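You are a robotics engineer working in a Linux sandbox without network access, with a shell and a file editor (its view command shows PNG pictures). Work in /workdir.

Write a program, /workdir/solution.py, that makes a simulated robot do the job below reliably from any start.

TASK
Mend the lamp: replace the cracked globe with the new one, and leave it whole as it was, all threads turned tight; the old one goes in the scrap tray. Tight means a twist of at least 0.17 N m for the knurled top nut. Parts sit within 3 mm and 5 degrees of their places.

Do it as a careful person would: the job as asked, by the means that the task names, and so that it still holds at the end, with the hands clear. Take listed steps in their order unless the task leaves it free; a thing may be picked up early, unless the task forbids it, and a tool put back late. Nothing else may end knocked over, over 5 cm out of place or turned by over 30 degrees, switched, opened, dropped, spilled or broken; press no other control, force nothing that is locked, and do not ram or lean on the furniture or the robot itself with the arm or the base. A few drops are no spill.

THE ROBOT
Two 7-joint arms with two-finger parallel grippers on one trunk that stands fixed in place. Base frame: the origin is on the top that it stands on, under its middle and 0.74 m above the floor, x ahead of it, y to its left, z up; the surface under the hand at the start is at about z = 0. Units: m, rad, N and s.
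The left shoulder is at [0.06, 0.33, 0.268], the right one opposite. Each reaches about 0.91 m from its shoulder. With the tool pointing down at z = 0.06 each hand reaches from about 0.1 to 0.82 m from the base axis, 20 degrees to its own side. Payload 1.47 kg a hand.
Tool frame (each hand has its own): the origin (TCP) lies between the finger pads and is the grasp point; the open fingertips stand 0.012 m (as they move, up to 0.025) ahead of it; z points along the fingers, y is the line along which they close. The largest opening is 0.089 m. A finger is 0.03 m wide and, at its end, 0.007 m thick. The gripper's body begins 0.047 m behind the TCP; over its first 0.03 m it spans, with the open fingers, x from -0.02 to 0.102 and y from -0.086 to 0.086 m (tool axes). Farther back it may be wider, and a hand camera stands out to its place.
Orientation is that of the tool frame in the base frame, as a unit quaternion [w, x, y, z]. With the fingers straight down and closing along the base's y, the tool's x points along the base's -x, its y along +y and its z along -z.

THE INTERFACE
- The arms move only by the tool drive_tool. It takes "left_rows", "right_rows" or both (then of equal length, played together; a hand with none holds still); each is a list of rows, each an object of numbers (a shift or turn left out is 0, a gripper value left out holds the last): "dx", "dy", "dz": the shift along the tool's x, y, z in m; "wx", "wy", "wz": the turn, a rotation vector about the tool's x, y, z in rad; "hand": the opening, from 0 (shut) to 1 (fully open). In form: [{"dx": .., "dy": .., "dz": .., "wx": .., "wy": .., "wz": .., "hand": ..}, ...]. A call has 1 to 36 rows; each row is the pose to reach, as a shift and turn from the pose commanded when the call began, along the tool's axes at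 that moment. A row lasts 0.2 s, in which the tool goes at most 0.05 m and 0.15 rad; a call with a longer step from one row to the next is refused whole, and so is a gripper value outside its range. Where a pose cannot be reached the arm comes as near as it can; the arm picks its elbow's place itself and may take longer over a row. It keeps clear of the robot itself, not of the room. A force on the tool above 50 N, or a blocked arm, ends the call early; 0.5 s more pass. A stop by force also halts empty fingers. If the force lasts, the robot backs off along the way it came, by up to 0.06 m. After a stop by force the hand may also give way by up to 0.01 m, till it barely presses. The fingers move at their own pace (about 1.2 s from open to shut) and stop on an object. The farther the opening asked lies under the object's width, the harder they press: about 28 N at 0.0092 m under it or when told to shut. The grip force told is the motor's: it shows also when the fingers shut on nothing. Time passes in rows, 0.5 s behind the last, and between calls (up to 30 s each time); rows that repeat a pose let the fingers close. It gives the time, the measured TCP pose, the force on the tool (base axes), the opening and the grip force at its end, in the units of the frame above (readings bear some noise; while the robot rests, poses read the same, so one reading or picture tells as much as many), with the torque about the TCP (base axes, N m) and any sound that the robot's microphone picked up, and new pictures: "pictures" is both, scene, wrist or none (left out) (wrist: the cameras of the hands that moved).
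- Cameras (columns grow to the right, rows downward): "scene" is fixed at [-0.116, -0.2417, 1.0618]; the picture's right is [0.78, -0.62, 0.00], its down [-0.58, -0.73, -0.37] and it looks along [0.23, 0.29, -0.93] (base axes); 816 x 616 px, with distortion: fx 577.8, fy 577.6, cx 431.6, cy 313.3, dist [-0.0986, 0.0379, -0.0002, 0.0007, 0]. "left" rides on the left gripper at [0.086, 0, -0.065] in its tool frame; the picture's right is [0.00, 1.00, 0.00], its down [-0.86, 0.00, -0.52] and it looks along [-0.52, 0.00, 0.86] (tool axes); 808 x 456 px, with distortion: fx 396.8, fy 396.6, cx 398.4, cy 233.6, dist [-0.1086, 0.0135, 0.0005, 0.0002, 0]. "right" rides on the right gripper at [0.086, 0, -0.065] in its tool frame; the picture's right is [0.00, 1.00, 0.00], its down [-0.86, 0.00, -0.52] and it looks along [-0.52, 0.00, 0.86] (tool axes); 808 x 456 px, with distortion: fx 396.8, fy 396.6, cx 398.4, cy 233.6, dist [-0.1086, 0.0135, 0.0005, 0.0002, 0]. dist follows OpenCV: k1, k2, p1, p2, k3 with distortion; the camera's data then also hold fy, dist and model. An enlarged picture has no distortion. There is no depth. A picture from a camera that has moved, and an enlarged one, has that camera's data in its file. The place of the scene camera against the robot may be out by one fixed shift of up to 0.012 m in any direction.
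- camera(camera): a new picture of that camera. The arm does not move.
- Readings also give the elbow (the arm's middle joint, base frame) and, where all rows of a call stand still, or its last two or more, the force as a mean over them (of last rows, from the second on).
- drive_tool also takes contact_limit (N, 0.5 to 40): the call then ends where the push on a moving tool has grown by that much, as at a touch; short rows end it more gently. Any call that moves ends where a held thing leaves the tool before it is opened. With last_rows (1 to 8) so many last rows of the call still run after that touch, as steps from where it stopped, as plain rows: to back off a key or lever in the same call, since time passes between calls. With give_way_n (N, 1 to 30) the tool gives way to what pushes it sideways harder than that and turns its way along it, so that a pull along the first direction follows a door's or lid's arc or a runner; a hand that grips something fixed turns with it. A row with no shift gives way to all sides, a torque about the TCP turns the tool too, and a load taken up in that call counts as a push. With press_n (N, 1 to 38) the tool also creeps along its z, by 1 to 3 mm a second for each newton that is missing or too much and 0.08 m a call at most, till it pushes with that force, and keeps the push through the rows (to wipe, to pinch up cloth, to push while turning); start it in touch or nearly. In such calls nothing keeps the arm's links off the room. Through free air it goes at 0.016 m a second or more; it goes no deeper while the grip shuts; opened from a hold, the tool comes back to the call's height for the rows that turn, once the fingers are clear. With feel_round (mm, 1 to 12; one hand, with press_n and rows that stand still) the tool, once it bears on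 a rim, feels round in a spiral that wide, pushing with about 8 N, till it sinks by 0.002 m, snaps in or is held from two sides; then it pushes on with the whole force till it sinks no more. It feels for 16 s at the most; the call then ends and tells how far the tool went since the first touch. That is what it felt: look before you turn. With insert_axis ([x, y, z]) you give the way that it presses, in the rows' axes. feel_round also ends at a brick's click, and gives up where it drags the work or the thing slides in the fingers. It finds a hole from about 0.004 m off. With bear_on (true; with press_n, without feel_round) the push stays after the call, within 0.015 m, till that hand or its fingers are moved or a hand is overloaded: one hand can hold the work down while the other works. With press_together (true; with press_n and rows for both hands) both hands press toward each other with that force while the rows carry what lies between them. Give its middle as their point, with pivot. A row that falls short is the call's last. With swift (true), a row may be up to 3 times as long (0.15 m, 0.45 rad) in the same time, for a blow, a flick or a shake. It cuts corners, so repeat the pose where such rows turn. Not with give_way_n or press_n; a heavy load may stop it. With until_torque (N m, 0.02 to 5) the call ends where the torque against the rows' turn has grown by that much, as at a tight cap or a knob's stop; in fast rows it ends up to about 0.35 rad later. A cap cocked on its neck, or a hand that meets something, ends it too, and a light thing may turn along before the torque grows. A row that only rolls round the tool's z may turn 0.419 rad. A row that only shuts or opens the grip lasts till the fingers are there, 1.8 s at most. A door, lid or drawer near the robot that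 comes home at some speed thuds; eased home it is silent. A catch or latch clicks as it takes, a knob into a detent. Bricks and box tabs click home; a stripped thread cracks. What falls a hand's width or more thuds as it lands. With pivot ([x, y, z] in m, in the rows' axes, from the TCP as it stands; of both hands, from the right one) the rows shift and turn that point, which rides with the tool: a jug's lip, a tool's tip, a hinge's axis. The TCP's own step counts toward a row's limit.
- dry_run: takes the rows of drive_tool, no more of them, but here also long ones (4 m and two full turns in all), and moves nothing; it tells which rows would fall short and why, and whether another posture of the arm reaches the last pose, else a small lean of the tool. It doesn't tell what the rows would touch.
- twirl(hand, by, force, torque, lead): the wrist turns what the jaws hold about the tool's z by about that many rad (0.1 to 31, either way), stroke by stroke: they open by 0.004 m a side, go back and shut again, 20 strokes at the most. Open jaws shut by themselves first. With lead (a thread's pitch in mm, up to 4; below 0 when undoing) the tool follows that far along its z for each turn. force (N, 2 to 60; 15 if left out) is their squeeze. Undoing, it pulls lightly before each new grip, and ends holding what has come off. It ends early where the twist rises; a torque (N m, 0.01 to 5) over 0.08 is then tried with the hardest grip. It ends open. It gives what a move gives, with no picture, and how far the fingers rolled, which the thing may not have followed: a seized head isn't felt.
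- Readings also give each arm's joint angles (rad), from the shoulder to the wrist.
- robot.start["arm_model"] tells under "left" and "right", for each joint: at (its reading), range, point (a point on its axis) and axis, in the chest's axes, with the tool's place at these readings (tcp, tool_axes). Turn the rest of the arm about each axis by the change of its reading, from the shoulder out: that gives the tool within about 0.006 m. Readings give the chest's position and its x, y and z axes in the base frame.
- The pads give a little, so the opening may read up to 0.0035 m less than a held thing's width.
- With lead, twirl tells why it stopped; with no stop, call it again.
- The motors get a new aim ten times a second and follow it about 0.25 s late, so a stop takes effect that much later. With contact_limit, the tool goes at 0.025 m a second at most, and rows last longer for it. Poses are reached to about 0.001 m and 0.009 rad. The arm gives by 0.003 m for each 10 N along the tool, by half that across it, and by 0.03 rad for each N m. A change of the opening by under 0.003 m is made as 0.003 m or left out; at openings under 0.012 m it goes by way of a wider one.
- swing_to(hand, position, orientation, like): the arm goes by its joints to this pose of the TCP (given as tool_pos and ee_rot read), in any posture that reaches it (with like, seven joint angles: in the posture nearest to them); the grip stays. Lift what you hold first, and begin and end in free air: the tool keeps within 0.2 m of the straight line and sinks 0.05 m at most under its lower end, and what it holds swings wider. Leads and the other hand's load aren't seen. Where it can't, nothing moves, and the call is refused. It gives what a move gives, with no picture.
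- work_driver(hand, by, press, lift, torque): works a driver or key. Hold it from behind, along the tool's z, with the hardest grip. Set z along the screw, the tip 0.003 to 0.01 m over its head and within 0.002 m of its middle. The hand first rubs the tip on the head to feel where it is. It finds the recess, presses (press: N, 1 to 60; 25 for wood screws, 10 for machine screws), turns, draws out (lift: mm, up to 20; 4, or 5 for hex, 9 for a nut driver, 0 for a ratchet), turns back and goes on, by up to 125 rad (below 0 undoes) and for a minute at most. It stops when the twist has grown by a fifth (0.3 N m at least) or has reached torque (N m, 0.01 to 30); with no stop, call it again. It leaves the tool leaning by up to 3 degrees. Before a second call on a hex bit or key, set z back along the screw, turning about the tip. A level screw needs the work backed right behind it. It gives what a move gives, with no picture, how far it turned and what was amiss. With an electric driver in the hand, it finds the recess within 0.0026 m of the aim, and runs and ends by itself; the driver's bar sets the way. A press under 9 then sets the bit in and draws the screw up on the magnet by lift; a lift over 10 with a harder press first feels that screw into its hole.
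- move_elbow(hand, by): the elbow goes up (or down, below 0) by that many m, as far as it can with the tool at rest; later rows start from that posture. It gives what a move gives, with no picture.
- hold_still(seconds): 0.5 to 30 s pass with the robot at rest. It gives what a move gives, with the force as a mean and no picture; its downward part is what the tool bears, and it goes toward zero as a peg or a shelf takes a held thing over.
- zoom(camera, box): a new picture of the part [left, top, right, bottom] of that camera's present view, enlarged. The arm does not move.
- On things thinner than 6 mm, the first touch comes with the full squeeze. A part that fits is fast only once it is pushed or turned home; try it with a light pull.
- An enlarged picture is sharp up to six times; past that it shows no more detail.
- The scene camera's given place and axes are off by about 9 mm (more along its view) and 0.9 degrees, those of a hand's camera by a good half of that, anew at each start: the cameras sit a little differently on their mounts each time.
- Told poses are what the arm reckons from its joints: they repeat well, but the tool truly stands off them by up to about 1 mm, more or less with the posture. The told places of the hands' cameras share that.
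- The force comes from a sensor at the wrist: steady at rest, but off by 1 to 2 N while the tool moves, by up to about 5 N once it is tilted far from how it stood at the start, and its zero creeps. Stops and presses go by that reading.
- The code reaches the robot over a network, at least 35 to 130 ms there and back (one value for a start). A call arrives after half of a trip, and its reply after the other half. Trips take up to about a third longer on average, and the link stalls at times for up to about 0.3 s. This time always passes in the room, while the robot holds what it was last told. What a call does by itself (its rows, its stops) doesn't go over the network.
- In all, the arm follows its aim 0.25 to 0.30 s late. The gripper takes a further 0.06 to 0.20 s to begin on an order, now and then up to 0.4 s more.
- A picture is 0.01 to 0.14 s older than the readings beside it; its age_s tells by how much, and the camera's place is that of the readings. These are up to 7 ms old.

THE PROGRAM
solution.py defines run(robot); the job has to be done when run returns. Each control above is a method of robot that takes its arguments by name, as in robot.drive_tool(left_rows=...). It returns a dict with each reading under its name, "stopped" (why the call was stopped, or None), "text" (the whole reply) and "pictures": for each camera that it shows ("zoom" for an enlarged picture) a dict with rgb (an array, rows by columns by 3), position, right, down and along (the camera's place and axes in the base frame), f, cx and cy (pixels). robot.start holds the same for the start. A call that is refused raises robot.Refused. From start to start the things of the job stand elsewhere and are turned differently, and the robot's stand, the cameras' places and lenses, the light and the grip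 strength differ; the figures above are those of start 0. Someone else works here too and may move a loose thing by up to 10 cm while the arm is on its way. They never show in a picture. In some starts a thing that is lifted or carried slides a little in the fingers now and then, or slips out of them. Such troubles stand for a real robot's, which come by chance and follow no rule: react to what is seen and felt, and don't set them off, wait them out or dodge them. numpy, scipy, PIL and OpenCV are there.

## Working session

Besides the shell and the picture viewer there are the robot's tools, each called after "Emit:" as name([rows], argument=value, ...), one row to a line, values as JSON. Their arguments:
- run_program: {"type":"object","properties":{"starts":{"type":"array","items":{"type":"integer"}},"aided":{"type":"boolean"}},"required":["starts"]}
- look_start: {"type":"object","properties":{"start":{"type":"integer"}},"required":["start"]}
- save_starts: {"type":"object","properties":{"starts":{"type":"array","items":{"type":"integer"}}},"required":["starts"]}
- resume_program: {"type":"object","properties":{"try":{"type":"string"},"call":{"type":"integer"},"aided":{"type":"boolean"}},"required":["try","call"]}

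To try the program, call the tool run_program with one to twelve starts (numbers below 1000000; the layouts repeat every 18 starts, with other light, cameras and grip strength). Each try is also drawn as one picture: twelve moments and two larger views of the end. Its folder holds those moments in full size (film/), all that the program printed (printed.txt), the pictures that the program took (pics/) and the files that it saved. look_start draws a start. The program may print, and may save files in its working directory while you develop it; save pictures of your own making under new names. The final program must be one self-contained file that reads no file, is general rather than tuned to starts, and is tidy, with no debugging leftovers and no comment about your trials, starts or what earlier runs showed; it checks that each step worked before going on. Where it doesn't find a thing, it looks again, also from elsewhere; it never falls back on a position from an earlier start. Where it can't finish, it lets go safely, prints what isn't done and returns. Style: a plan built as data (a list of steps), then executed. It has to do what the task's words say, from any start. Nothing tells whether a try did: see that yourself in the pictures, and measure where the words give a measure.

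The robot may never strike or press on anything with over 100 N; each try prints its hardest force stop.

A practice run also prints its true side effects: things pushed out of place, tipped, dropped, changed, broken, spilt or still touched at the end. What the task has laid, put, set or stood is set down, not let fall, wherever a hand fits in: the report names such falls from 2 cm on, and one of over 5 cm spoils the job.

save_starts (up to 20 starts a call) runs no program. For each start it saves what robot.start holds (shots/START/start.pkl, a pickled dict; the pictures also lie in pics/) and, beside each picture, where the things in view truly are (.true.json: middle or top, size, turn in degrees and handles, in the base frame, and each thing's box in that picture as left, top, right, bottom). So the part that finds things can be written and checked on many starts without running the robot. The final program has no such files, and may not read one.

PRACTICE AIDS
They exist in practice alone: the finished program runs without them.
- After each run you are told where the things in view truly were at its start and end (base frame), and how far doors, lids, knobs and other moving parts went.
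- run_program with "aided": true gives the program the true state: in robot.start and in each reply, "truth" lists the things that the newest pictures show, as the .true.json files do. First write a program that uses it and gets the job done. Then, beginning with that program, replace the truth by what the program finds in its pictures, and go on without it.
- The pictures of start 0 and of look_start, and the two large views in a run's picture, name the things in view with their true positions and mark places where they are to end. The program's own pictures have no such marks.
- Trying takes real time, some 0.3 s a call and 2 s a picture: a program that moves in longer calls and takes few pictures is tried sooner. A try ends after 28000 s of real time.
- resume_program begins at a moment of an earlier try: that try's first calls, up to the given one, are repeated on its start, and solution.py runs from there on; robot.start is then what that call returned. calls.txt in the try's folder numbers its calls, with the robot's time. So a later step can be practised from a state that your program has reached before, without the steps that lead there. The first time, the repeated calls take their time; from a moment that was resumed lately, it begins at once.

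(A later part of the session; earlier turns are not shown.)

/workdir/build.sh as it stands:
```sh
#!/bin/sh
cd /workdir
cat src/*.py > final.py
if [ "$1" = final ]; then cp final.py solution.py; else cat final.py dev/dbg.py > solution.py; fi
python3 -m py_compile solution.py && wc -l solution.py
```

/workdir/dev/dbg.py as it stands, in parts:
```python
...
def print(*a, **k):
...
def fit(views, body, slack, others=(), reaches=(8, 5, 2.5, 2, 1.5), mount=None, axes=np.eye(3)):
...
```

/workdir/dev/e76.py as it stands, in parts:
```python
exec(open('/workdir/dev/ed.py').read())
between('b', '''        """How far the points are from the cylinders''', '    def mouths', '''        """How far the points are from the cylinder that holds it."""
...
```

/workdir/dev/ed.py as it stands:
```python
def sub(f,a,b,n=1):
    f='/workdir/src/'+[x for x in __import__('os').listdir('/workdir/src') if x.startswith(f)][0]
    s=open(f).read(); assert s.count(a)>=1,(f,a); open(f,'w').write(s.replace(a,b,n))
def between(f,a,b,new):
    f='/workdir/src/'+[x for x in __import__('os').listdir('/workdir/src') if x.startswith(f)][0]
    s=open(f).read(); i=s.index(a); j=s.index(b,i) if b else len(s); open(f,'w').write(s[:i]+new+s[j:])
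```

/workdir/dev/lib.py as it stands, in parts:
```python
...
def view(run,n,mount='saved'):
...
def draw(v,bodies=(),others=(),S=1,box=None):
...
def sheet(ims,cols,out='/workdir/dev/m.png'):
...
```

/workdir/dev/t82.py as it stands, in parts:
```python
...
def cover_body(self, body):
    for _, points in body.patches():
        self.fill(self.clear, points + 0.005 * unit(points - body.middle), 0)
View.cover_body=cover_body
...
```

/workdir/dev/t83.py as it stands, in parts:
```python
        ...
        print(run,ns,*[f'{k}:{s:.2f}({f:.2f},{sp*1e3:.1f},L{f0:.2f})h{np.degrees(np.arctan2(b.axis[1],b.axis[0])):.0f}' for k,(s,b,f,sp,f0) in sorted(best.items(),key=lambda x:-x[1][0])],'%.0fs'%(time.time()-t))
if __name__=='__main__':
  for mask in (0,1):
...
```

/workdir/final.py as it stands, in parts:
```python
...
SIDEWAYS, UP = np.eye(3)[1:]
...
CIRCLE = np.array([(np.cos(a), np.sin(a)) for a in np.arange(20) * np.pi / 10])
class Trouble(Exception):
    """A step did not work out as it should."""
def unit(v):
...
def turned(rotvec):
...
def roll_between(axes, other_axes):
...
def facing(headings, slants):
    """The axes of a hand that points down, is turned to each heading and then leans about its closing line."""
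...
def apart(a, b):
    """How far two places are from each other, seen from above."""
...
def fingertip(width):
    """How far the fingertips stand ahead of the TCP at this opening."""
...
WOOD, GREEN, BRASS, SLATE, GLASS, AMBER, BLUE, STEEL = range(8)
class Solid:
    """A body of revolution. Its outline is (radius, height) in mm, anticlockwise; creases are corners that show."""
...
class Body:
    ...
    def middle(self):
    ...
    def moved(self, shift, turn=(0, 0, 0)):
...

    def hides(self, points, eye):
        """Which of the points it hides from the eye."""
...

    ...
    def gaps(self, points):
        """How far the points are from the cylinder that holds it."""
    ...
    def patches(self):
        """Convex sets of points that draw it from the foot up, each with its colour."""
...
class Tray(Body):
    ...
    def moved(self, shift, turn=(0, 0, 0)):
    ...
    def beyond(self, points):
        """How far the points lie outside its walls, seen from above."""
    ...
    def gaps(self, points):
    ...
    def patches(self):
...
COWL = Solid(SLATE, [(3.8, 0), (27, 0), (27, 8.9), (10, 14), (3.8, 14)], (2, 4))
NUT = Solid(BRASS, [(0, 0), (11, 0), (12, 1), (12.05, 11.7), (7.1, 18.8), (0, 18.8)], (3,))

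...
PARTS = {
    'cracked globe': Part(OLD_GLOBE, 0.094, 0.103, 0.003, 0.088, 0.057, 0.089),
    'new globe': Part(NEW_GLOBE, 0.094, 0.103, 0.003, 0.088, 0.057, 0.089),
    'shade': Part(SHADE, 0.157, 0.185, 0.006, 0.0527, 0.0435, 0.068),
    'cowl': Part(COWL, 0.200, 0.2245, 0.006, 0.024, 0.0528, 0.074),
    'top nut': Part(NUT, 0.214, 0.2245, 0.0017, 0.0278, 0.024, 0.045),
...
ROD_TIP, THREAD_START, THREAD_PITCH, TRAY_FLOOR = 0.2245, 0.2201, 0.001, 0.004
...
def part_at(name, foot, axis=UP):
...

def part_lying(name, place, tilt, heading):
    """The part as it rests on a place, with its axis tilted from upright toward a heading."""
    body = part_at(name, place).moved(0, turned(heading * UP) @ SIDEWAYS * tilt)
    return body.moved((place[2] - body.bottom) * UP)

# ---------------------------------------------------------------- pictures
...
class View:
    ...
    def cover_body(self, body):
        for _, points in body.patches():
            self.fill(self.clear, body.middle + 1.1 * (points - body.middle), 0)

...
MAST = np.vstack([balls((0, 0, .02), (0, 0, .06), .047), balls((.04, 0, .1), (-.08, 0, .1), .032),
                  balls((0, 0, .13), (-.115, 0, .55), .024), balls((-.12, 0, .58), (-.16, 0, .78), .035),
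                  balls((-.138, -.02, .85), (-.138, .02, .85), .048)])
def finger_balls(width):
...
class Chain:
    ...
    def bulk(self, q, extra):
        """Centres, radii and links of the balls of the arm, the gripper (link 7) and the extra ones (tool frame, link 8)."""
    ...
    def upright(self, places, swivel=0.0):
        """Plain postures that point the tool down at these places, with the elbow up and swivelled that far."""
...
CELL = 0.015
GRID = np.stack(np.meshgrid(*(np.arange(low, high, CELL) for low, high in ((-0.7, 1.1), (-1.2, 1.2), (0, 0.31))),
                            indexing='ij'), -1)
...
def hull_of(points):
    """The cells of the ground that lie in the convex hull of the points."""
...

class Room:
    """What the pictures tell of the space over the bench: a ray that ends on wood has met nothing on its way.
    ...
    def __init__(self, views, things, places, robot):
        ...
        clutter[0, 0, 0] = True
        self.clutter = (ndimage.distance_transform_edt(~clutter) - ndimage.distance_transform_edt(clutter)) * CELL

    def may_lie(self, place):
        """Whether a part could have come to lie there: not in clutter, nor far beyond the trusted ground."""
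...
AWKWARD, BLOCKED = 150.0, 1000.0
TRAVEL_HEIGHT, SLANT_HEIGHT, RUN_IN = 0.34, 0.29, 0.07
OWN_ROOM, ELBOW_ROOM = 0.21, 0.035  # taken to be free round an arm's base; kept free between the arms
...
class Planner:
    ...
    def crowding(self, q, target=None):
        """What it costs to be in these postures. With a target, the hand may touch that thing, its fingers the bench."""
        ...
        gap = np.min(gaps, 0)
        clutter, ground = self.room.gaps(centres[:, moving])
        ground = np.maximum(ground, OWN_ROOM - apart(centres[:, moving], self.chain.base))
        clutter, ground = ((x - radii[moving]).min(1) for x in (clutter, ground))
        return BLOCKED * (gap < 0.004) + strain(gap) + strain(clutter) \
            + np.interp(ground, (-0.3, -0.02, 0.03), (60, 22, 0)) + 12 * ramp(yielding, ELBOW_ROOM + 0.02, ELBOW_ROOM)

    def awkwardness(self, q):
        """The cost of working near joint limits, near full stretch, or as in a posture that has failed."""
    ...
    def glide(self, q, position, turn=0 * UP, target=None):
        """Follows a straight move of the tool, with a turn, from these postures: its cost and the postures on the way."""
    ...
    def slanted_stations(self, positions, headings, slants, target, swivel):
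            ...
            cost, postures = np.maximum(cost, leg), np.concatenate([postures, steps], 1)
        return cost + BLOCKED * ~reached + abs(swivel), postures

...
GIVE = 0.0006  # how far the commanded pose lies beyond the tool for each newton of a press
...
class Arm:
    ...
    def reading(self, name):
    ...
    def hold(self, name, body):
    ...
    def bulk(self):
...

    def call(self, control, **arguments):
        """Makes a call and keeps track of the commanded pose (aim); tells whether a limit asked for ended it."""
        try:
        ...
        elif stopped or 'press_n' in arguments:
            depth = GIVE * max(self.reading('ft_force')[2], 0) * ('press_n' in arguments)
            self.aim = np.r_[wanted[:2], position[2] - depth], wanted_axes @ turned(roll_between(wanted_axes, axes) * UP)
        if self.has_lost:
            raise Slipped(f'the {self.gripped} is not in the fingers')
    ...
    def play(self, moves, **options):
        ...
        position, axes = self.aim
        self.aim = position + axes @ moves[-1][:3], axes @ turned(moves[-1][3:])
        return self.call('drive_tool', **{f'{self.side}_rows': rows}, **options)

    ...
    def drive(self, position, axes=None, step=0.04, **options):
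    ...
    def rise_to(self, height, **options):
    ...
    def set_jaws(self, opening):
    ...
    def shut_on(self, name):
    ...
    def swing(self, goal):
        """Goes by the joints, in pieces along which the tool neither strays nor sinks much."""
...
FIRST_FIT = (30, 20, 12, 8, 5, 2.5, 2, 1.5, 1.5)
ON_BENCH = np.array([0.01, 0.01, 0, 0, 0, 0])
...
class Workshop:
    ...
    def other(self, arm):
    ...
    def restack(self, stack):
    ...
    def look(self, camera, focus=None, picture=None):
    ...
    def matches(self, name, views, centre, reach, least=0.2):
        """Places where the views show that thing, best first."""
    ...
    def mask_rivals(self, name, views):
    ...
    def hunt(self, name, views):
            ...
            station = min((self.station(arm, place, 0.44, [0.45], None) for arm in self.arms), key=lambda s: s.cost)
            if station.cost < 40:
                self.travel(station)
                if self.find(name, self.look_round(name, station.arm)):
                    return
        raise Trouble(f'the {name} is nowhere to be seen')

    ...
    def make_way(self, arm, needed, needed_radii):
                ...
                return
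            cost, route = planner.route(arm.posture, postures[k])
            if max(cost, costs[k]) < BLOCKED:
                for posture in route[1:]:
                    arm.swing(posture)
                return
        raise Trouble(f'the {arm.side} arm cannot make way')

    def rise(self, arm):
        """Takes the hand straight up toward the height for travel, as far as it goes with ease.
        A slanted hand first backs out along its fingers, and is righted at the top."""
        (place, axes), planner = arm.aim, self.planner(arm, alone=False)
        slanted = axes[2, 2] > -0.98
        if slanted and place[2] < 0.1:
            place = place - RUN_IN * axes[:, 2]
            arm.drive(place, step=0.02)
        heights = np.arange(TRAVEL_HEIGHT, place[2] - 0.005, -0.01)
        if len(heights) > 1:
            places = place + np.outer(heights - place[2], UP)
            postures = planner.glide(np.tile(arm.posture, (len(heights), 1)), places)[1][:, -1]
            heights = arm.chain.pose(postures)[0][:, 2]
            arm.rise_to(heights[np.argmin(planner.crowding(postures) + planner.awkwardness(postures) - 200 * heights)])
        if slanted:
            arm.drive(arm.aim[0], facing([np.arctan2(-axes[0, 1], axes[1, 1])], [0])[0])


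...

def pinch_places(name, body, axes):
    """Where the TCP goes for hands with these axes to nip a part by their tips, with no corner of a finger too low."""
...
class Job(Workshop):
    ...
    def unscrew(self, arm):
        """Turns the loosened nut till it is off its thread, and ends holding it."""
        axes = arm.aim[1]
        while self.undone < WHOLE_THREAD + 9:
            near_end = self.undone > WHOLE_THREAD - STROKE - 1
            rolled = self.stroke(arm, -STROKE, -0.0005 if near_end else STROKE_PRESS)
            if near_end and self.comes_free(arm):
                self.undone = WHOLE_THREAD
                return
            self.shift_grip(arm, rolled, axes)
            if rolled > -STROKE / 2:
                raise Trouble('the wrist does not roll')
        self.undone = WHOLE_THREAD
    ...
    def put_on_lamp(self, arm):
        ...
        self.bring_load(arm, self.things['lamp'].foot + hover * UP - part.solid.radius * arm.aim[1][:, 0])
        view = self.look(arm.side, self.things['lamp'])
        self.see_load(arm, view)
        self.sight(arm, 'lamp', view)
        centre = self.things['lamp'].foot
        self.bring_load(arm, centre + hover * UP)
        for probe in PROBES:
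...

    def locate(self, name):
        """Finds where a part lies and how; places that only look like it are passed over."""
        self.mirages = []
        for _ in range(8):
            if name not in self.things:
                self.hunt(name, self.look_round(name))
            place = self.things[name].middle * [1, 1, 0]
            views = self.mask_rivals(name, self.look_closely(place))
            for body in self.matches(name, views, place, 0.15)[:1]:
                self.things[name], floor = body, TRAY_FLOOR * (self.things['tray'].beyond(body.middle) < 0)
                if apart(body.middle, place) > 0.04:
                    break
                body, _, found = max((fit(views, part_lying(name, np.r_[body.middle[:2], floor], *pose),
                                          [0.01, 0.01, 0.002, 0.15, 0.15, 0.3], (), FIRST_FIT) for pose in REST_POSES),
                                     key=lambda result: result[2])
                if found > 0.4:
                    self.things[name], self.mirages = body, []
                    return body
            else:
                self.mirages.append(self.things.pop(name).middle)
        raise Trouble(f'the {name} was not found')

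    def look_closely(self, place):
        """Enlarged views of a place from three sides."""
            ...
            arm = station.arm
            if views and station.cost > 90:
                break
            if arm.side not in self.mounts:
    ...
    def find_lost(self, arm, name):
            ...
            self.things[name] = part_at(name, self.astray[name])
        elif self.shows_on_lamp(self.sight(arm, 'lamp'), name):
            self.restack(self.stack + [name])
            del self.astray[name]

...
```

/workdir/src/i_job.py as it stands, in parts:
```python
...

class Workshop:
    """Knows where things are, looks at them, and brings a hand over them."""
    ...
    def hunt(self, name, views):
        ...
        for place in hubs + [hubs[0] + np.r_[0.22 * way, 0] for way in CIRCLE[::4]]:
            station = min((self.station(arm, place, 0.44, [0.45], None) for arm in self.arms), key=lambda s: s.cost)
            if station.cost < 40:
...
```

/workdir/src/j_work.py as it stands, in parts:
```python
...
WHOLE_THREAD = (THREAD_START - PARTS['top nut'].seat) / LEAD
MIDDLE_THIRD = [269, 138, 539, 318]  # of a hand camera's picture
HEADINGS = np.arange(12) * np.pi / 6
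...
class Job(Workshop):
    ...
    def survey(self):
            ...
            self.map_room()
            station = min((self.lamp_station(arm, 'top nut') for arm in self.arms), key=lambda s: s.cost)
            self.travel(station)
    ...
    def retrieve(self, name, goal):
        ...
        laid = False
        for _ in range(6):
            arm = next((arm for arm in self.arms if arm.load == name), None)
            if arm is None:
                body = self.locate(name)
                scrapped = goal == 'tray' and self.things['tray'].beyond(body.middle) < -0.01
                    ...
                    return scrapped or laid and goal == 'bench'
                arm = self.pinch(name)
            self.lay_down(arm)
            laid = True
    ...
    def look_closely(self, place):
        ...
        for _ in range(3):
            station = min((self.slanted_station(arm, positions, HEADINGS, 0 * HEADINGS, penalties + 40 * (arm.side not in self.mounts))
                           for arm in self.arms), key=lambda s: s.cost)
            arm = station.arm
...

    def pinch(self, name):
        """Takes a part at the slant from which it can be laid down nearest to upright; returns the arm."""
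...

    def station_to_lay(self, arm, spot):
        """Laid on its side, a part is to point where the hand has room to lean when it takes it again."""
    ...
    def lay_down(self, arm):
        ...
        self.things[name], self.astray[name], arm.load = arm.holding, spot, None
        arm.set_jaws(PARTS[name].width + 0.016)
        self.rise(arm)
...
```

```bash
cd /workdir && sed -i '1s/.*/__name__="x"; exec(open("\/workdir\/dev\/t80.py").read()); __name__="__main__"/' dev/t82.py && sed -i "s/^if __name__=='__main__':/if len(sys.argv)>1:/" dev/t82.py dev/t80.py && sed -i '1s/.*/exec(open("\/workdir\/dev\/t80.py").read())/' dev/t82.py && sed -i '1s/.*/exec(open("\/workdir\/dev\/t82.py").read())/' dev/t83.py && python3 dev/t83.py
```

```text
045_start72 (11, 12, 13) 90:0.72(0.75,0.2,L0.76)h-31 45:0.58(0.65,0.7,L0.73)h73 130:0.49(0.57,0.7,L0.73)h7 0:0.43(0.52,0.9,L0.63)h11 180:0.43(0.51,0.8,L0.75)h114 7s
045_start72 (14, 15, 16) 90:0.81(0.84,0.3,L0.73)h-30 45:0.58(0.64,0.6,L0.69)h-5 130:0.47(0.54,0.7,L0.67)h-104 180:0.44(0.52,0.8,L0.71)h55 0:0.43(0.48,0.5,L0.58)h-103 7s
045_start73 (11, 12, 13) 0:0.84(0.90,0.6,L0.88)h120 130:0.46(0.48,0.2,L0.61)h-32 90:0.34(0.43,0.9,L0.49)h132 45:0.29(0.45,1.7,L0.71)h-154 180:0.24(0.51,2.7,L0.71)h115 7s
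045_start85 (19, 20, 21) 0:0.76(0.94,1.8,L0.90)h56 130:0.39(0.43,0.4,L0.59)h28 90:0.35(0.42,0.7,L0.61)h35 45:0.33(0.41,0.8,L0.57)h31 180:0.28(0.38,1.1,L0.54)h124 7s
043_start1018 (13,) 180:0.88(0.88,0.0,L0.56)h-29 45:0.78(0.78,0.0,L0.38)h58 0:0.74(0.74,0.0,L0.54)h-107 130:0.73(0.73,0.0,L0.32)h-121 90:0.64(0.64,0.0,L0.46)h110 2s
045_start72 (11, 12, 13) 90:0.66(0.69,0.3,L0.87)h-28 45:0.55(0.65,1.0,L0.87)h25 130:0.53(0.62,0.9,L0.81)h-115 180:0.53(0.59,0.6,L0.90)h84 0:0.40(0.48,0.8,L0.67)h-17 3s
045_start72 (14, 15, 16) 90:0.79(0.84,0.5,L0.87)h-30 45:0.61(0.69,0.8,L0.86)h23 130:0.54(0.61,0.7,L0.79)h83 180:0.53(0.59,0.6,L0.86)h62 0:0.44(0.49,0.6,L0.65)h26 4s
045_start73 (11, 12, 13) 0:0.84(0.90,0.6,L0.88)h120 130:0.46(0.48,0.2,L0.61)h-32 90:0.34(0.43,0.9,L0.49)h132 45:0.29(0.45,1.7,L0.71)h-154 180:0.24(0.51,2.7,L0.71)h115 4s
045_start85 (19, 20, 21) 0:0.76(0.94,1.8,L0.90)h56 130:0.39(0.43,0.4,L0.59)h28 90:0.35(0.42,0.7,L0.61)h35 45:0.33(0.41,0.8,L0.57)h31 180:0.28(0.38,1.1,L0.54)h124 5s
043_start1018 (13,) 180:0.88(0.88,0.0,L0.56)h-29 45:0.78(0.78,0.0,L0.38)h58 0:0.74(0.74,0.0,L0.54)h-107 130:0.73(0.73,0.0,L0.32)h-121 90:0.64(0.64,0.0,L0.46)h110 1s
```

```bash
cd /workdir && python3 dev/ev.py 045_start84 | cut -c1-190 | tail -45 | head -32; python3 dev/ev.py 045_start77 | cut -c1-190 | tail -40 | head -34
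```

```text
poses new v[36, 37, 38] 0.47@[171 259 29]t116h-118 0.47@[157 250 28]t90h152 0.47@[157 250 28]t90h152
pinch new globe Tr1069
fit the new globe: the place is out of reach
locate new globe Tr3 Tr47
search new v[39, 40] 0.15: 0.72[186 220] 0.56[121 251] 0.56[146 254]
poses new v[39, 40] 0.73@[158 249 30]t91h151 0.72@[158 249 30]t91h152 0.66@[158 249 30]t91h152 0.58@[158
pinch new globe Tr1072
fit the new globe: the place is out of reach
locate new globe Tr1 Tr16 Tr84
search new v[41, 42, 43] 0.15: 0.72[188 220] 0.53[125 257] 0.50[164 229]
poses new v[41, 42, 43] 0.58@[157 249 29]t91h152 0.54@[157 249 29]t91h152 0.54@[157 249 29]t91h152
pinch new globe Tr1067
fit the new globe: the place is out of reach
locate new globe Tr0 Tr25 Tr57
search new v[44, 45, 46] 0.15: 0.70[187 219] 0.54[164 228] 0.53[125 257]
poses new v[44, 45, 46] 0.46@[176 256 30]t116h-118 0.45@[165 262 30]t116h-118 0.42@[159 248 30]t90h-28
pinch new globe Tr1064
fit the new globe: the place is out of reach
locate new globe Tr4 Tr48
search new v[47, 48] 0.15: 0.71[188 220] 0.57[120 251] 0.54[148 254]
poses new v[47, 48] 0.62@[158 249 29]t91h152 0.61@[158 249 29]t91h152 0.61@[158 249 29]t91h152 0.56@[175
pinch new globe Tr1072
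fit the new globe: the place is out of reach
locate new globe Tr1 Tr16 Tr84
search new v[49, 50, 51] 0.15: 0.73[187 219] 0.53[125 257] 0.51[164 228]
poses new v[49, 50, 51] 0.58@[158 250 29]t91h152 0.57@[158 250 29]t91h152 0.56@[158 250 29]t91h152
pinch new globe Tr1067
fit the new globe: the place is out of reach
locate new globe Tr0 Tr25 Tr57
search new v[52, 53, 54] 0.15: 0.71[185 220] 0.54[164 229] 0.53[125 257]
poses new v[52, 53, 54] 0.51@[157 250 28]t90h152 0.50@[157 250 28]t90h152 0.45@[161 264 29]t115h-118
pinch new globe Tr1068
search new v[109, 110, 111, 112, 113] 0.2:
search new v[109, 110, 111, 112, 113] 0.75: 0.29[243 177] 0.24[249 125] 0.20[283 137]
fit the new globe: the new globe is nowhere to be seen
locate new globe
hunt new globe
search new v[114, 115, 116] 0.2:
search new v[114, 115, 116] 0.75: 0.29[243 177] 0.26[249 125] 0.20[283 137] Tr1
search new v[117, 118, 119, 120, 121] 0.2:
search new v[117, 118, 119, 120, 121] 0.75: 0.30[243 177] 0.25[249 125] 0.21[283 137] Tl2 Tl30 Tl43
search new v[122, 123, 124] 0.15: 0.31[254 129] 0.21[288 153] 0.18[201 142]
poses new v[122, 123, 124] 0.48@[243 166 33]t107h11 0.46@[244 166 33]t107h11 0.26@[243 166 33]t73h-169
pinch new globe Tr1056
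fit the new globe: the place is out of reach
locate new globe Tl2 Tl29 Tl42
search new v[125, 126, 127] 0.15: 0.31[254 128] 0.22[288 152] 0.17[254 153]
poses new v[125, 126, 127] 0.46@[244 167 34]t107h11 0.46@[244 167 34]t107h11 0.25@[254 173 33]t89h100
pinch new globe Tr1055
fit the new globe: the place is out of reach
locate new globe Tl1 Tl29 Tl42
search new v[128, 129, 130] 0.15: 0.31[254 128] 0.21[288 152] 0.17[199 147]
poses new v[128, 129, 130] 0.46@[244 166 33]t107h11 0.46@[244 166 33]t107h11 0.24@[243 167 34]t73h-169
pinch new globe Tr1055
fit the new globe: the place is out of reach
locate new globe Tl1 Tl29 Tl42
search new v[131, 132, 133] 0.15: 0.30[254 128] 0.20[288 151] 0.17[202 147]
poses new v[131, 132, 133] 0.46@[243 167 33]t107h11 0.46@[243 167 33]t107h11 0.25@[243 167 33]t73h-169
pinch new globe Tr1056
fit the new globe: the place is out of reach
locate new globe Tl1 Tl29 Tl42
search new v[134, 135, 136] 0.15: 0.31[254 128] 0.21[288 152] 0.17[202 147]
poses new v[134, 135, 136] 0.46@[244 166 33]t107h11 0.46@[244 167 33]t107h11 0.25@[244 166 33]t73h-169
pinch new globe Tr1056
fit the new globe: the place is out of reach
locate new globe Tl1 Tl29 Tl42
```

```bash
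cd /workdir && grep -o "<new [^>]*>" runs/045_start84/log.txt | tail -3;  grep -o "<new [^>]*>" runs/045_start77/log.txt | tail -3; cat > dev/t84.py <<'EOF'
exec(open('/workdir/dev/lib.py').read())
ims=[draw(view('045_start84',n)) for n in (36,37,38,39)]+[draw(view('045_start77',n)) for n in (122,123)]
sheet(ims,2)
EOF
python3 dev/t84.py
```

```text
<new [135 225 29] y65 t90>
<new [147 227 29] y-117 t90>
<new [160 252 29] y-119 t90>
<new [-19 -108 40] y-37 t0>
<new [-139 -48 -43] y-149 t151>
<new [8157 11066 -60704] y-112 t26>
```

View /workdir/dev/m.png

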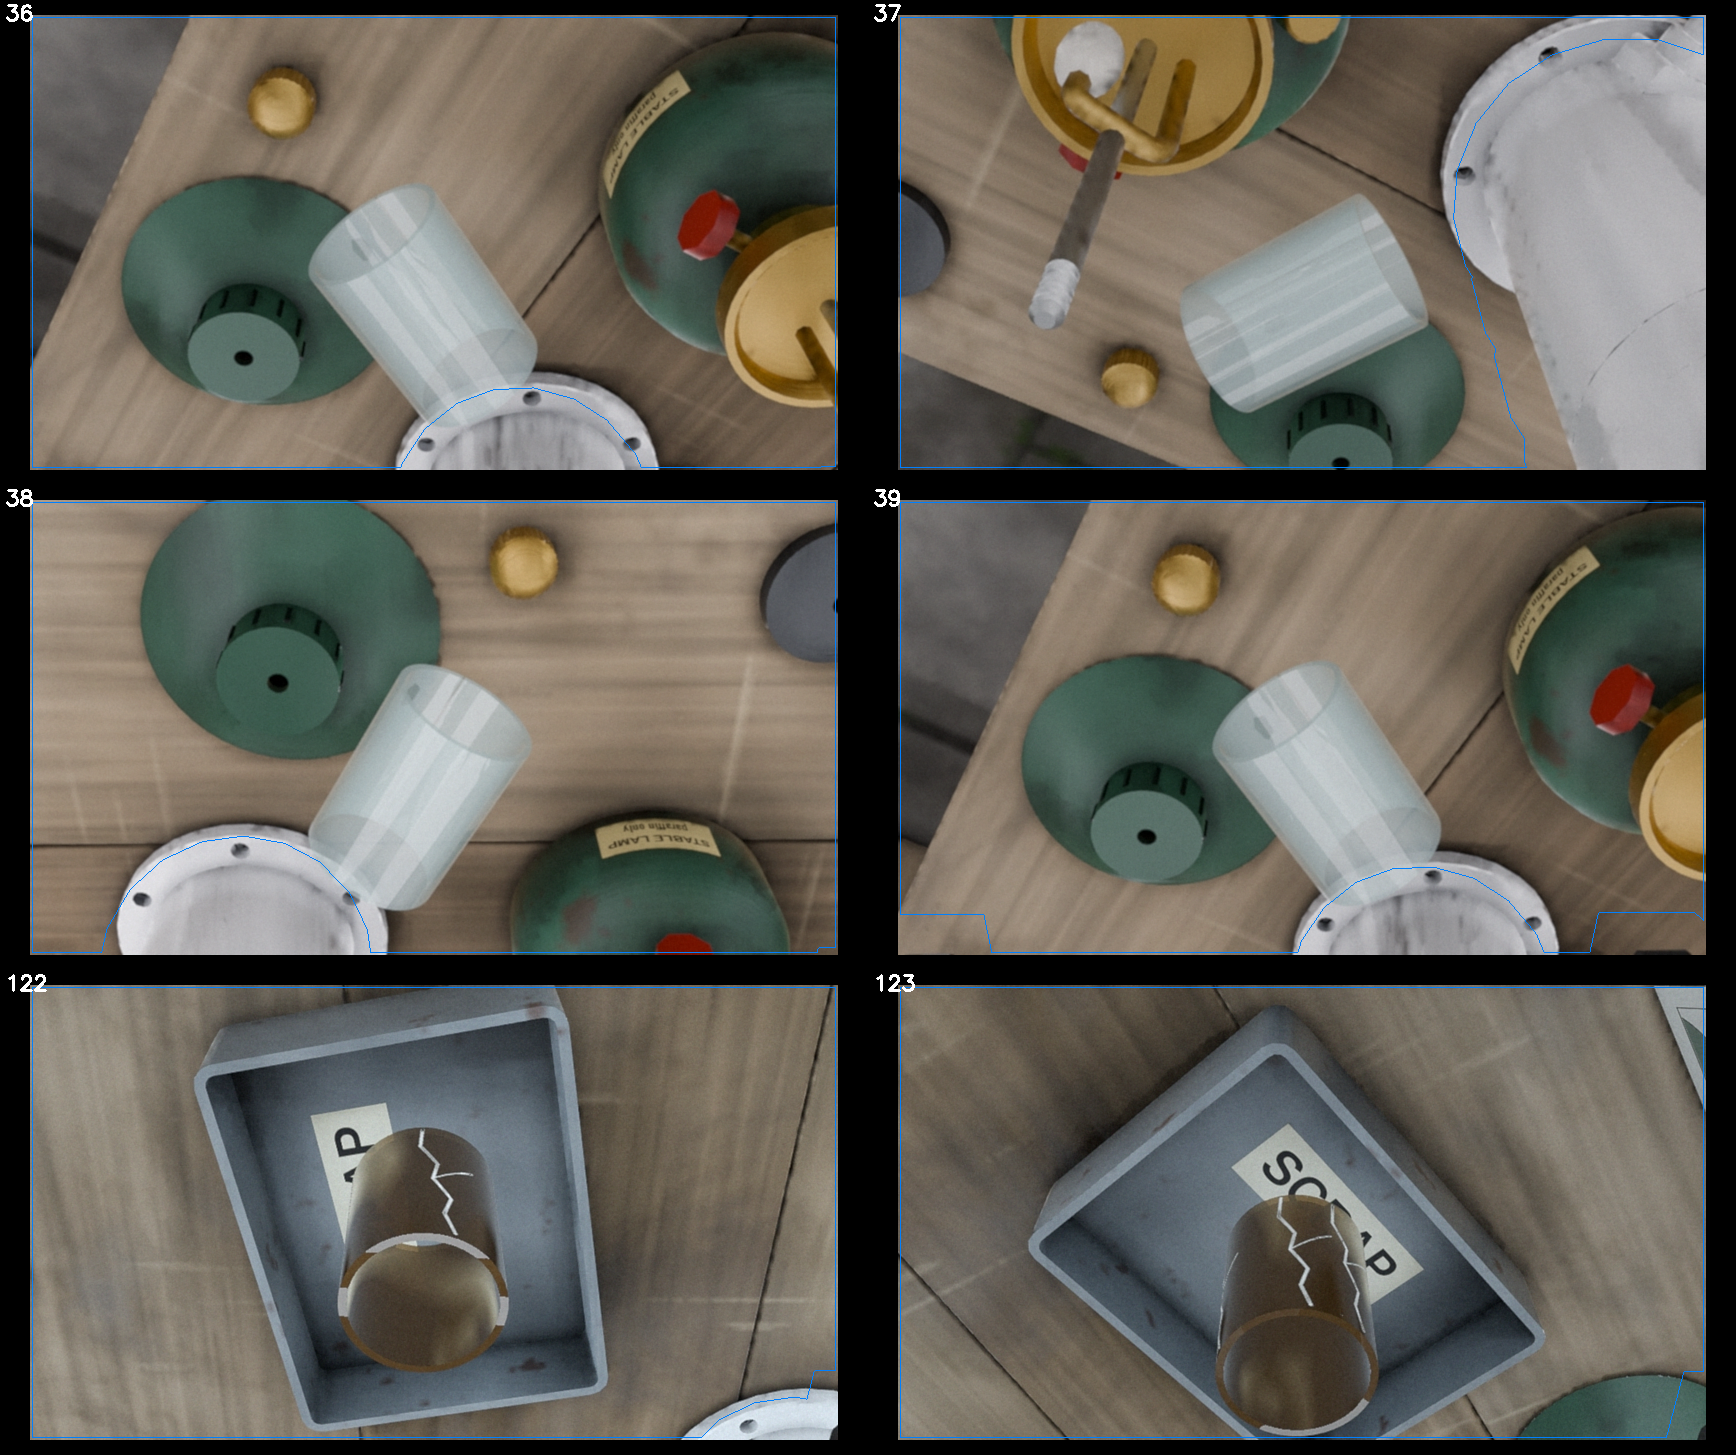

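```bash
cd /workdir && cp -r src dev/src_v6 && cat > dev/e80.py <<'EOF'
exec(open('/workdir/dev/ed.py').read())
sub('b','''NUT = Solid(BRASS, [(0, 0), (11, 0), (12, 1), (12.05, 11.7), (7.1, 18.8), (0, 18.8)], (3,))''',
'''NUT = Solid(BRASS, [(0, 8), (3, 8), (3, 0), (11.7, 0), (12.1, 0.4), (12.1, 11.5), (9.2, 15.8), (5, 18.3), (0, 18.8)], (2, 3, 5))''')
sub('b','''    def hides(self, points, eye):''','''    def resting_on(self, floor):
        return self.moved((floor - self.bottom) * UP)

    def hides(self, points, eye):''')
between('b','def part_lying',None,'''def part_lying(name, place, tilt, heading):
    """The part as it rests on a place, with its axis tilted from upright toward a heading."""
    return part_at(name, place).moved(0, turned(heading * UP) @ SIDEWAYS * tilt).resting_on(place[2])

''')
sub('c','body.middle + 1.1 * (points - body.middle), 0)','points + 0.005 * unit(points - body.middle), 0)')

# the commanded pose after a stop
sub('h','''    def call(self, control, **arguments):
        """Makes a call and keeps track of the commanded pose (aim); tells whether a limit asked for ended it."""''',
'''    def call(self, control, way=UP, **arguments):
        """Makes a call and keeps track of the commanded pose (aim), which a stop leaves on the line of the way.
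        Tells whether a limit asked for ended it."""''')
sub('h','''            depth = GIVE * max(self.reading('ft_force')[2], 0) * ('press_n' in arguments)
            self.aim = np.r_[wanted[:2], position[2] - depth], wanted_axes @ turned(roll_between(wanted_axes, axes) * UP)''',
'''            depth = GIVE * max(self.reading('ft_force')[2], 0) * ('press_n' in arguments)
            self.aim = (wanted + way * (way @ (position - wanted)) - depth * UP,
                        wanted_axes @ turned(roll_between(wanted_axes, axes) * UP))''')
sub('h','''        self.aim = position + axes @ moves[-1][:3], axes @ turned(moves[-1][3:])
        return self.call('drive_tool', **{''','''        shift = axes @ moves[-1][:3]
        self.aim = position + shift, axes @ turned(moves[-1][3:])
        return self.call('drive_tool', unit(shift) if shift.any() else UP, **{''')

# trusted ground
sub('f','''    def may_lie(self, place):''','''    def trust_up_to(self, body):
        """A part that is known to lie on the bench shows that no wall stands between it and the trusted ground."""
        inside = hull_of(np.vstack([GRID[self.trust > 0][:, 0, :2], body.middle[:2] + (body.radius + 0.01) * CIRCLE]))
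        self.trust = np.maximum(self.trust, signed_distance(~inside))

    def may_lie(self, place):''')
sub('f','''class Room:''','''def signed_distance(cells):
    return (ndimage.distance_transform_edt(~cells) - ndimage.distance_transform_edt(cells)) * CELL


class Room:''')
sub('f','(ndimage.distance_transform_edt(~clutter) - ndimage.distance_transform_edt(clutter)) * CELL','signed_distance(clutter)')
sub('g','''        clutter, ground = self.room.gaps(centres[:, moving])
        ground = np.maximum(ground, OWN_ROOM - apart(centres[:, moving], self.chain.base))
        clutter, ground = ((x - radii[moving]).min(1) for x in (clutter, ground))
''','''        clutter, ground = self.room_gaps(centres[:, moving], radii[moving])
''')
sub('g','''    def awkwardness(self, q):''','''    def room_gaps(self, centres, radii):
        clutter, ground = self.room.gaps(centres)
        return [(x - radii).min(1) for x in (clutter, np.maximum(ground, OWN_ROOM - apart(centres, self.chain.base)))]

    def ventures(self, postures):
        """Whether the wrist or the gripper's body would go into clutter or leave the trusted ground, for each way."""
        centres, radii, link = self.chain.bulk(postures.reshape(-1, 7), self.extra)
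        outer = (link >= 5) & (link < 8)
        return (np.minimum(*self.room_gaps(centres[:, outer], radii[outer])) < -0.01).reshape(len(postures), -1).any(1)

    def awkwardness(self, q):''')
sub('g','return cost + BLOCKED * ~reached + abs(swivel), postures','return cost + BLOCKED * (~reached | self.ventures(postures)) + abs(swivel), postures')
sub('i','''            if station.cost < 40:
''','''            if station.cost < 40 and not self.planner(station.arm).ventures(station.postures[None])[0]:
''')
sub('i','''        raise Trouble(f'the {name} is nowhere to be seen')''','''        self.mirages = []
        raise Trouble(f'the {name} is nowhere to be seen')''')

# deadlock
sub('i','''            cost, route = planner.route(arm.posture, postures[k])
            if max(cost, costs[k]) < BLOCKED:
                for posture in route[1:]:
                    arm.swing(posture)
                return
        raise Trouble(f'the {arm.side} arm cannot make way')
''','''            if costs[k] < BLOCKED and self.go_round(arm, postures[k]):
                return
        self.go_round(self.other(arm), self.other(arm).chain.at)
        raise Trouble(f'the {arm.side} arm could not make way')

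    def go_round(self, arm, goal):
        """Takes an arm to a posture, past the other one as it stands; tells whether there was a way."""
        cost, route = self.planner(arm, alone=False).route(arm.posture, goal)
        for posture in route[1:] if cost < BLOCKED else ():
            arm.swing(posture)
        return cost < BLOCKED
''')
between('i','    def rise(self, arm):',None,'''    def rise(self, arm):
        """Takes the hand straight up toward the height for travel, as far as it goes with ease.
        A slanted hand first goes back the way it came, and is righted."""
        (place, axes), planner = arm.aim, self.planner(arm, alone=False)
        if axes[2, 2] > -0.98:
            if place[2] < 0.1:
                arm.drive(place - RUN_IN * axes[:, 2], step=0.02)
            arm.rise_to(SLANT_HEIGHT)
            arm.drive(arm.aim[0], facing([np.arctan2(-axes[0, 1], axes[1, 1])], [0])[0])
        place = arm.aim[0]
        heights = np.arange(TRAVEL_HEIGHT, place[2] - 0.005, -0.01)
        if len(heights) > 1:
            places = place + np.outer(heights - place[2], UP)
            postures = planner.glide(np.tile(arm.posture, (len(heights), 1)), places)[1][:, -1]
            heights = arm.chain.pose(postures)[0][:, 2]
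            arm.rise_to(heights[np.argmin(planner.crowding(postures) + planner.awkwardness(postures) - 200 * heights)])
''')

# the nut back on the rod
sub('j','''        axes = arm.aim[1]
        while self.undone < WHOLE_THREAD + 9:
            near_end = self.undone > WHOLE_THREAD - STROKE - 1
            rolled = self.stroke(arm, -STROKE, -0.0005 if near_end else STROKE_PRESS)
''','''        axes = arm.aim[1]
        if self.undone >= WHOLE_THREAD:
            arm.shut_on('top nut')
            if self.comes_free(arm):
                return
        while self.undone < WHOLE_THREAD + 9:
            near_end = self.undone > WHOLE_THREAD - STROKE - 1
            rolled = self.stroke(arm, -STROKE, -0.0005, until_torque=0.1) if near_end else self.stroke(arm, -STROKE, STROKE_PRESS)
''')
sub('j',"raise Trouble('the wrist does not roll')","raise Trouble('the top nut does not turn')")
sub('j','''        elif self.shows_on_lamp(self.sight(arm, 'lamp'), name):
            self.restack(self.stack + [name])
''','''            return
        view = self.look(arm.side, self.things['lamp'])
        if self.shows_on_lamp(view, name) or self.shows_on_lamp(self.sight(arm, 'lamp', view), name):
            self.restack(self.stack + [name])
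''')

# locate
between('j','    def locate(self, name):','    def look_closely','''    def locate(self, name):
        """Finds where a part lies and how; places that only look like it are passed over."""
        for _ in range(8):
            if name not in self.things:
                self.hunt(name, self.look_round(name))
            place = self.things[name].middle * [1, 1, 0]
            views = self.mask_rivals(name, self.look_closely(place))
            for body in self.matches(name, views, place, 0.15)[:1] if views else ():
                self.things[name], floor = body, TRAY_FLOOR * (self.things['tray'].beyond(body.middle) < 0)
                if apart(body.middle, place) > 0.04:
                    break
                agreement, body = max((rest_fit(views, part_lying(name, np.r_[body.middle[:2], floor], *pose))
                                       for pose in REST_POSES), key=lambda result: result[0])
                if agreement > 0.45:
                    self.things[name], self.mirages = body, []
                    self.room.trust_up_to(body)
                    return body
            else:
                self.mirages.append(self.things.pop(name).middle)
        raise Trouble(f'the {name} was not found')

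''')
sub('j','''            if views and station.cost > 90:
''','''            if station.cost > (90 if views else BLOCKED):
''')
sub('j','''def pinch_places(''','''def rest_fit(views, body):
    """Fits a body that rests on a floor in some pose; returns how well the views show it and agree on it, and the body."""
    body = fit(views, body, [0.01, 0.01, 0.002, 0.15, 0.15, 0.3], (), FIRST_FIT)[0].resting_on(body.bottom)
    bodies, _, found = zip(*(fit([view], body, ON_BENCH / 3, (), FIRST_FIT[4:8]) for view in views))
    middles = np.array([seen.middle for seen in bodies])
    return np.mean(found) - 80 * apart(middles, middles.mean(0)).mean(), body.moved(middles.mean(0) - body.middle)


def pinch_places(''')
EOF
python3 dev/e80.py && ./build.sh && grep -H "poses" runs/04[45]*/log.txt | awk '{print $1,$3,$4,$5,$6,$7}' | sed 's/runs.//; s/.log.txt//' | cut -c1-90 | awk '{k=$1 $2; if (c[k]++<4) print}'
```

```text
1981 solution.py
044_start1047: cowl v[16, 17, 18] 0.95@[184
044_start1047: cowl v[19, 20, 21] 0.93@[185
044_start1047: cowl v[22, 23, 24] 0.96@[184
044_start1047: cowl v[25, 26, 27] 0.93@[185
045_start72: nut v[14, 15, 16] 0.77@[199
045_start72: nut v[17, 18, 19] 0.78@[198
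045_start72: nut v[20, 21, 22] 0.78@[199
045_start72: nut v[23, 24, 25] 0.79@[198
045_start73: nut v[11, 12, 13] 0.84@[283
045_start77: shade v[26, 27, 28] 0.94@[300
045_start77: new v[122, 123, 124] 0.48@[243
045_start77: new v[125, 126, 127] 0.46@[244
045_start77: new v[128, 129, 130] 0.46@[244
045_start77: new v[131, 132, 133] 0.46@[243
045_start81: nut v[11, 12, 13] 0.66@[425
045_start81: nut v[14, 15, 16] 0.66@[528
045_start81: nut v[17, 18, 19] 0.72@[362
045_start81: shade v[28, 29, 30] 0.90@[494
045_start84: nut v[11, 12, 13] 0.57@[219
045_start84: new v[36, 37, 38] 0.47@[171
045_start84: new v[39, 40] 0.73@[158 249
045_start84: new v[41, 42, 43] 0.58@[157
045_start84: new v[44, 45, 46] 0.46@[176
045_start85: nut v[19, 20, 21] 0.52@[330
045_start85: shade v[119, 120, 121] 0.18@[168
```

```bash
cd /workdir && cat > dev/t85.py <<'EOF'
exec(open('/workdir/dev/lib.py').read())
import time
N='top nut'
cases=[('045_start72',(11,12,13),N,(.201,-.056)),('045_start72',(14,15,16),N,(.201,-.056)),('045_start72',(17,18,19),N,(.201,-.056)),('045_start73',(11,12,13),N,(.283,-.122)),('045_start84',(11,12,13),N,(.221,.063)),('045_start85',(19,20,21),N,(.33,-.013)),
('044_start1047',(16,17,18),'cowl',None),('045_start77',(26,27,28),'shade',None),('045_start81',(28,29,30),'shade',None),('045_start84',(36,37,38),'new globe',(.16,.252)),('045_start84',(39,40),'new globe',(.16,.252)),('045_start84',(44,45,46),'new globe',(.16,.252)),
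('045_start77',(122,123,124),'new globe',(.243,.166)),('045_start85',(119,120,121),'shade',(.168,-.227))]
for run,ns,name,p in cases:
    vs=[view(run,n) for n in ns]; P=np.r_[p if p else vs[0].d['truth'][name][0][:2],0]
    for v in vs:
        for k,(f,a) in v.d['things'].items():
            if k not in (name,'tray'): v.cover_body(v.lamp if k=='lamp' else part_at(k,f,a))
    t=time.time()
    R=[rest_fit(vs,part_lying(name,P+[.003,-.002,0],*pose)) for pose in REST_POSES]
    best={}
    for (s,b) in R:
        k=int(round(np.degrees(np.arccos(np.clip(b.axis[2],-1,1)))/30)*30)
        if s>best.get(k,(-9,))[0]: best[k]=(s,b)
    print(run,ns,name,*[f'{s:.2f}:t{np.degrees(np.arccos(np.clip(b.axis[2],-1,1))):.0f}h{np.degrees(np.arctan2(b.axis[1],b.axis[0])):.0f}' for k,(s,b) in sorted(best.items(),key=lambda x:-x[1][0])][:4],'%.0fs'%(time.time()-t))
EOF
python3 dev/t85.py
```

```text
045_start72 (11, 12, 13) top nut 0.72:t92h-30 0.58:t177h-153 0.57:t46h77 0.55:t129h-112 3s
045_start72 (14, 15, 16) top nut 0.83:t93h-31 0.65:t43h-21 0.63:t47h-5 0.58:t131h-91 3s
045_start72 (17, 18, 19) top nut 0.83:t93h-31 0.67:t45h-15 0.57:t130h77 0.55:t141h-1 3s
045_start73 (11, 12, 13) top nut 0.84:t1h155 0.46:t34h149 0.33:t130h-179 0.33:t87h14 4s
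045_start84 (11, 12, 13) top nut 0.71:t5h43 0.43:t95h2 0.41:t125h-93 0.35:t39h179 4s
045_start85 (19, 20, 21) top nut 0.79:t1h-145 0.39:t88h-157 0.38:t125h128 0.33:t177h44 4s
044_start1047 (16, 17, 18) cowl 0.92:t0h-26 0.44:t168h-178 0.43:t97h78 0.40:t71h-89 3s
045_start77 (26, 27, 28) shade 0.85:t0h6 0.16:t130h47 0.11:t176h-51 0.08:t53h138 5s
045_start81 (28, 29, 30) shade 0.83:t0h163 0.15:t129h-48 0.10:t178h-3 0.08:t96h30 5s
045_start84 (36, 37, 38) new globe 0.60:t90h152 0.21:t131h-15 0.16:t49h165 0.13:t39h86 3s
045_start84 (39, 40) new globe 0.84:t91h152 0.28:t133h-17 0.21:t55h174 0.10:t162h13 2s
045_start84 (44, 45, 46) new globe 0.58:t90h152 0.21:t129h-16 0.16:t51h164 0.11:t31h109 3s
045_start77 (122, 123, 124) new globe 0.18:t107h11 0.13:t178h-8 0.12:t73h-169 0.11:t2h175 3s
045_start85 (119, 120, 121) shade 0.23:t46h-28 0.21:t132h59 0.17:t42h-12 0.09:t89h-23 3s
```

```bash
cd /workdir && cat > dev/e81.py <<'EOF'
exec(open('/workdir/dev/ed.py').read())
sub('j','agreement > 0.45','agreement > 0.4')
sub('j','''        for _ in range(6):
            arm = next((arm for arm in self.arms if arm.load == name), None)
            if arm is None:
                body = self.locate(name)''','''        for _ in range(8):
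            arm = next((arm for arm in self.arms if arm.load == name), None)
            if arm is None:
                body = self.locate(name)''')
sub('j','''                arm = self.pinch(name)
''','''                station = self.station_to_pinch(name)
                if station.cost > AWKWARD:
                    self.drag(name)
                    continue
                arm = self.pinch(station, name)
''')
between('j','    def pinch(self, name):','    def station_to_lay','''    def station_to_pinch(self, name):
        """The slant liked best is the one from which the part can be laid down nearest to upright."""
        body = self.things[name]
        turns = np.linspace(0, 2 * np.pi, 24 if abs(body.axis[2]) > 0.98 else 2, endpoint=False)
        headings, slants = np.array(list(itertools.product(np.arctan2(body.axis[1], body.axis[0]) + turns, SLANTS))).T
        axes = facing(headings, slants)
        penalties = [20 * abs(next_rest(axis)[1]) for axis in body.axis @ axes] + 8 * abs(slants)
        return best(self.slanted_station(arm, pinch_places(name, body, axes), headings, slants, penalties, name,
                                         finger_balls(PARTS[name].width + PINCH_PLAY)) for arm in self.arms)

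    def pinch(self, station, name):
        arm = self.last_arm = station.arm
        arm.opening = PARTS[name].width + PINCH_PLAY
        if self.lean_down(station, 0.0, 5) > 0.003:
            arm.shunned.append(station.postures[-1])
            raise Trouble(f'the fingers met something on their way round the {name}')
        arm.shut_on(name)
        (position, axes), body = arm.pose, self.things.pop(name)
        arm.hold(name, body.moved(axes[:, 1] * (axes[:, 1] @ (position - body.middle))))
        self.rise(arm)
        return arm

    def station_to_drag(self, name):
        headings, slants = np.array(list(itertools.product(HEADINGS, SLANTS[:-1]))).T
        across, _, along = facing(headings, slants).transpose(2, 0, 1)
        points = np.vstack([points for _, points in self.things[name].patches()])
        tips = points[points[:, 2] > points[:, 2].max() - 0.002].mean(0) + across * np.clip(0.05 * across[:, 2:], -0.012, 0.012)
        return best(self.slanted_station(arm, tips - fingertip(TIPS_TOGETHER) * along, headings, slants, 8 * abs(slants), name,
                                         finger_balls(TIPS_TOGETHER)) for arm in self.arms)

    def way_out(self, station, name):
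        """The shift that takes a part farthest from all things, and that the hand can follow."""
        arm, ways = station.arm, np.c_[0.05 * CIRCLE, np.zeros(len(CIRCLE))]
        path = self.things[name].middle + np.multiply.outer([0.3, 0.6, 1], ways)
        gaps = [thing.gaps(path) for other, thing in self.things.items() if other != name] + [*self.room.gaps(path)] \\
            + [apart(path, base) - 0.07 for base in (arm.chain.base, self.other(arm).chain.base, MAST[0, :3])]
        postures = np.tile(station.postures[-1], (len(ways), 1))
        costs = self.planner(arm, extra=finger_balls(TIPS_TOGETHER)).glide(postures, arm.chain.pose(postures)[0] + ways, target=name)[0]
        return ways[np.argmin(costs - 2000 * np.min(gaps, 0).mean(0))]

    def drag(self, name):
        """Draws a part that is hemmed in toward open ground, with the fingertips pressed lightly on its top."""
        station = self.station_to_drag(name)
        arm, way = station.arm, self.way_out(station, name)
        arm.opening = TIPS_TOGETHER
        if self.lean_down(station, 0.03, 2.5) > 0.012:
            raise Trouble(f'the fingers met something on their way to the {name}')
        arm.drive(arm.aim[0] + way, step=0.004, press_n=3)
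        arm.aim, self.things[name] = arm.pose, self.things[name].moved(way)
        self.rise(arm)

''')
sub('j','arm.set_jaws(PARTS[name].width + 0.016)','arm.set_jaws(PARTS[name].width + PINCH_PLAY)')
sub('j','MIDDLE_THIRD =','PINCH_PLAY, TIPS_TOGETHER = 0.016, 0.004\nMIDDLE_THIRD =')
sub('i','''class Workshop:''','''def best(stations):
    return min(stations, key=lambda station: station.cost)


class Workshop:''')
sub('i',"station = min((self.station(arm, place, 0.44, [0.45], None) for arm in self.arms), key=lambda s: s.cost)","station = best(self.station(arm, place, 0.44, [0.45], None) for arm in self.arms)")
sub('j',"station = min((self.lamp_station(arm, 'top nut') for arm in self.arms), key=lambda s: s.cost)","station = best(self.lamp_station(arm, 'top nut') for arm in self.arms)")
sub('j','''            station = min((self.slanted_station(arm, positions, HEADINGS, 0 * HEADINGS, penalties + 40 * (arm.side not in self.mounts))
                           for arm in self.arms), key=lambda s: s.cost)''','''            station = best(self.slanted_station(arm, positions, HEADINGS, 0 * HEADINGS, penalties + 40 * (arm.side not in self.mounts))
                           for arm in self.arms)''')
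EOF
python3 dev/e81.py && sed -i 's/\bbest\b/cheapest/g' /dev/null && grep -n "\bbest\b" src/i_job.py src/j_work.py src/g_route.py src/c_vision.py | cut -c1-170; cat dev/t77.py
```

```text
exec(open('/workdir/dev/lib.py').read())
job=state('/workdir/runs/044_start1047/state_3*')
job.things['cowl']=part_at('cowl',[.184,.021,0])
body=job.things['cowl']; opening=.069
headings, slants = np.array(list(itertools.product(np.arange(24)*np.pi/12, SLANTS))).T
axes=facing(headings,slants); P=pinch_places('cowl',body,axes)
for arm in job.arms:
    pl=job.planner(arm,extra=finger_balls(opening))
    for sw in (0,-.8):
        c,q=pl.slanted_stations(P,headings,slants,'cowl',sw)
        for k in np.argsort(c)[:5]: print(arm.side,sw,round(np.degrees(headings[k])),slants[k],c[k].round(),why(pl,q[k],'cowl'))sed: couldn't edit /dev/null: not a regular file
```

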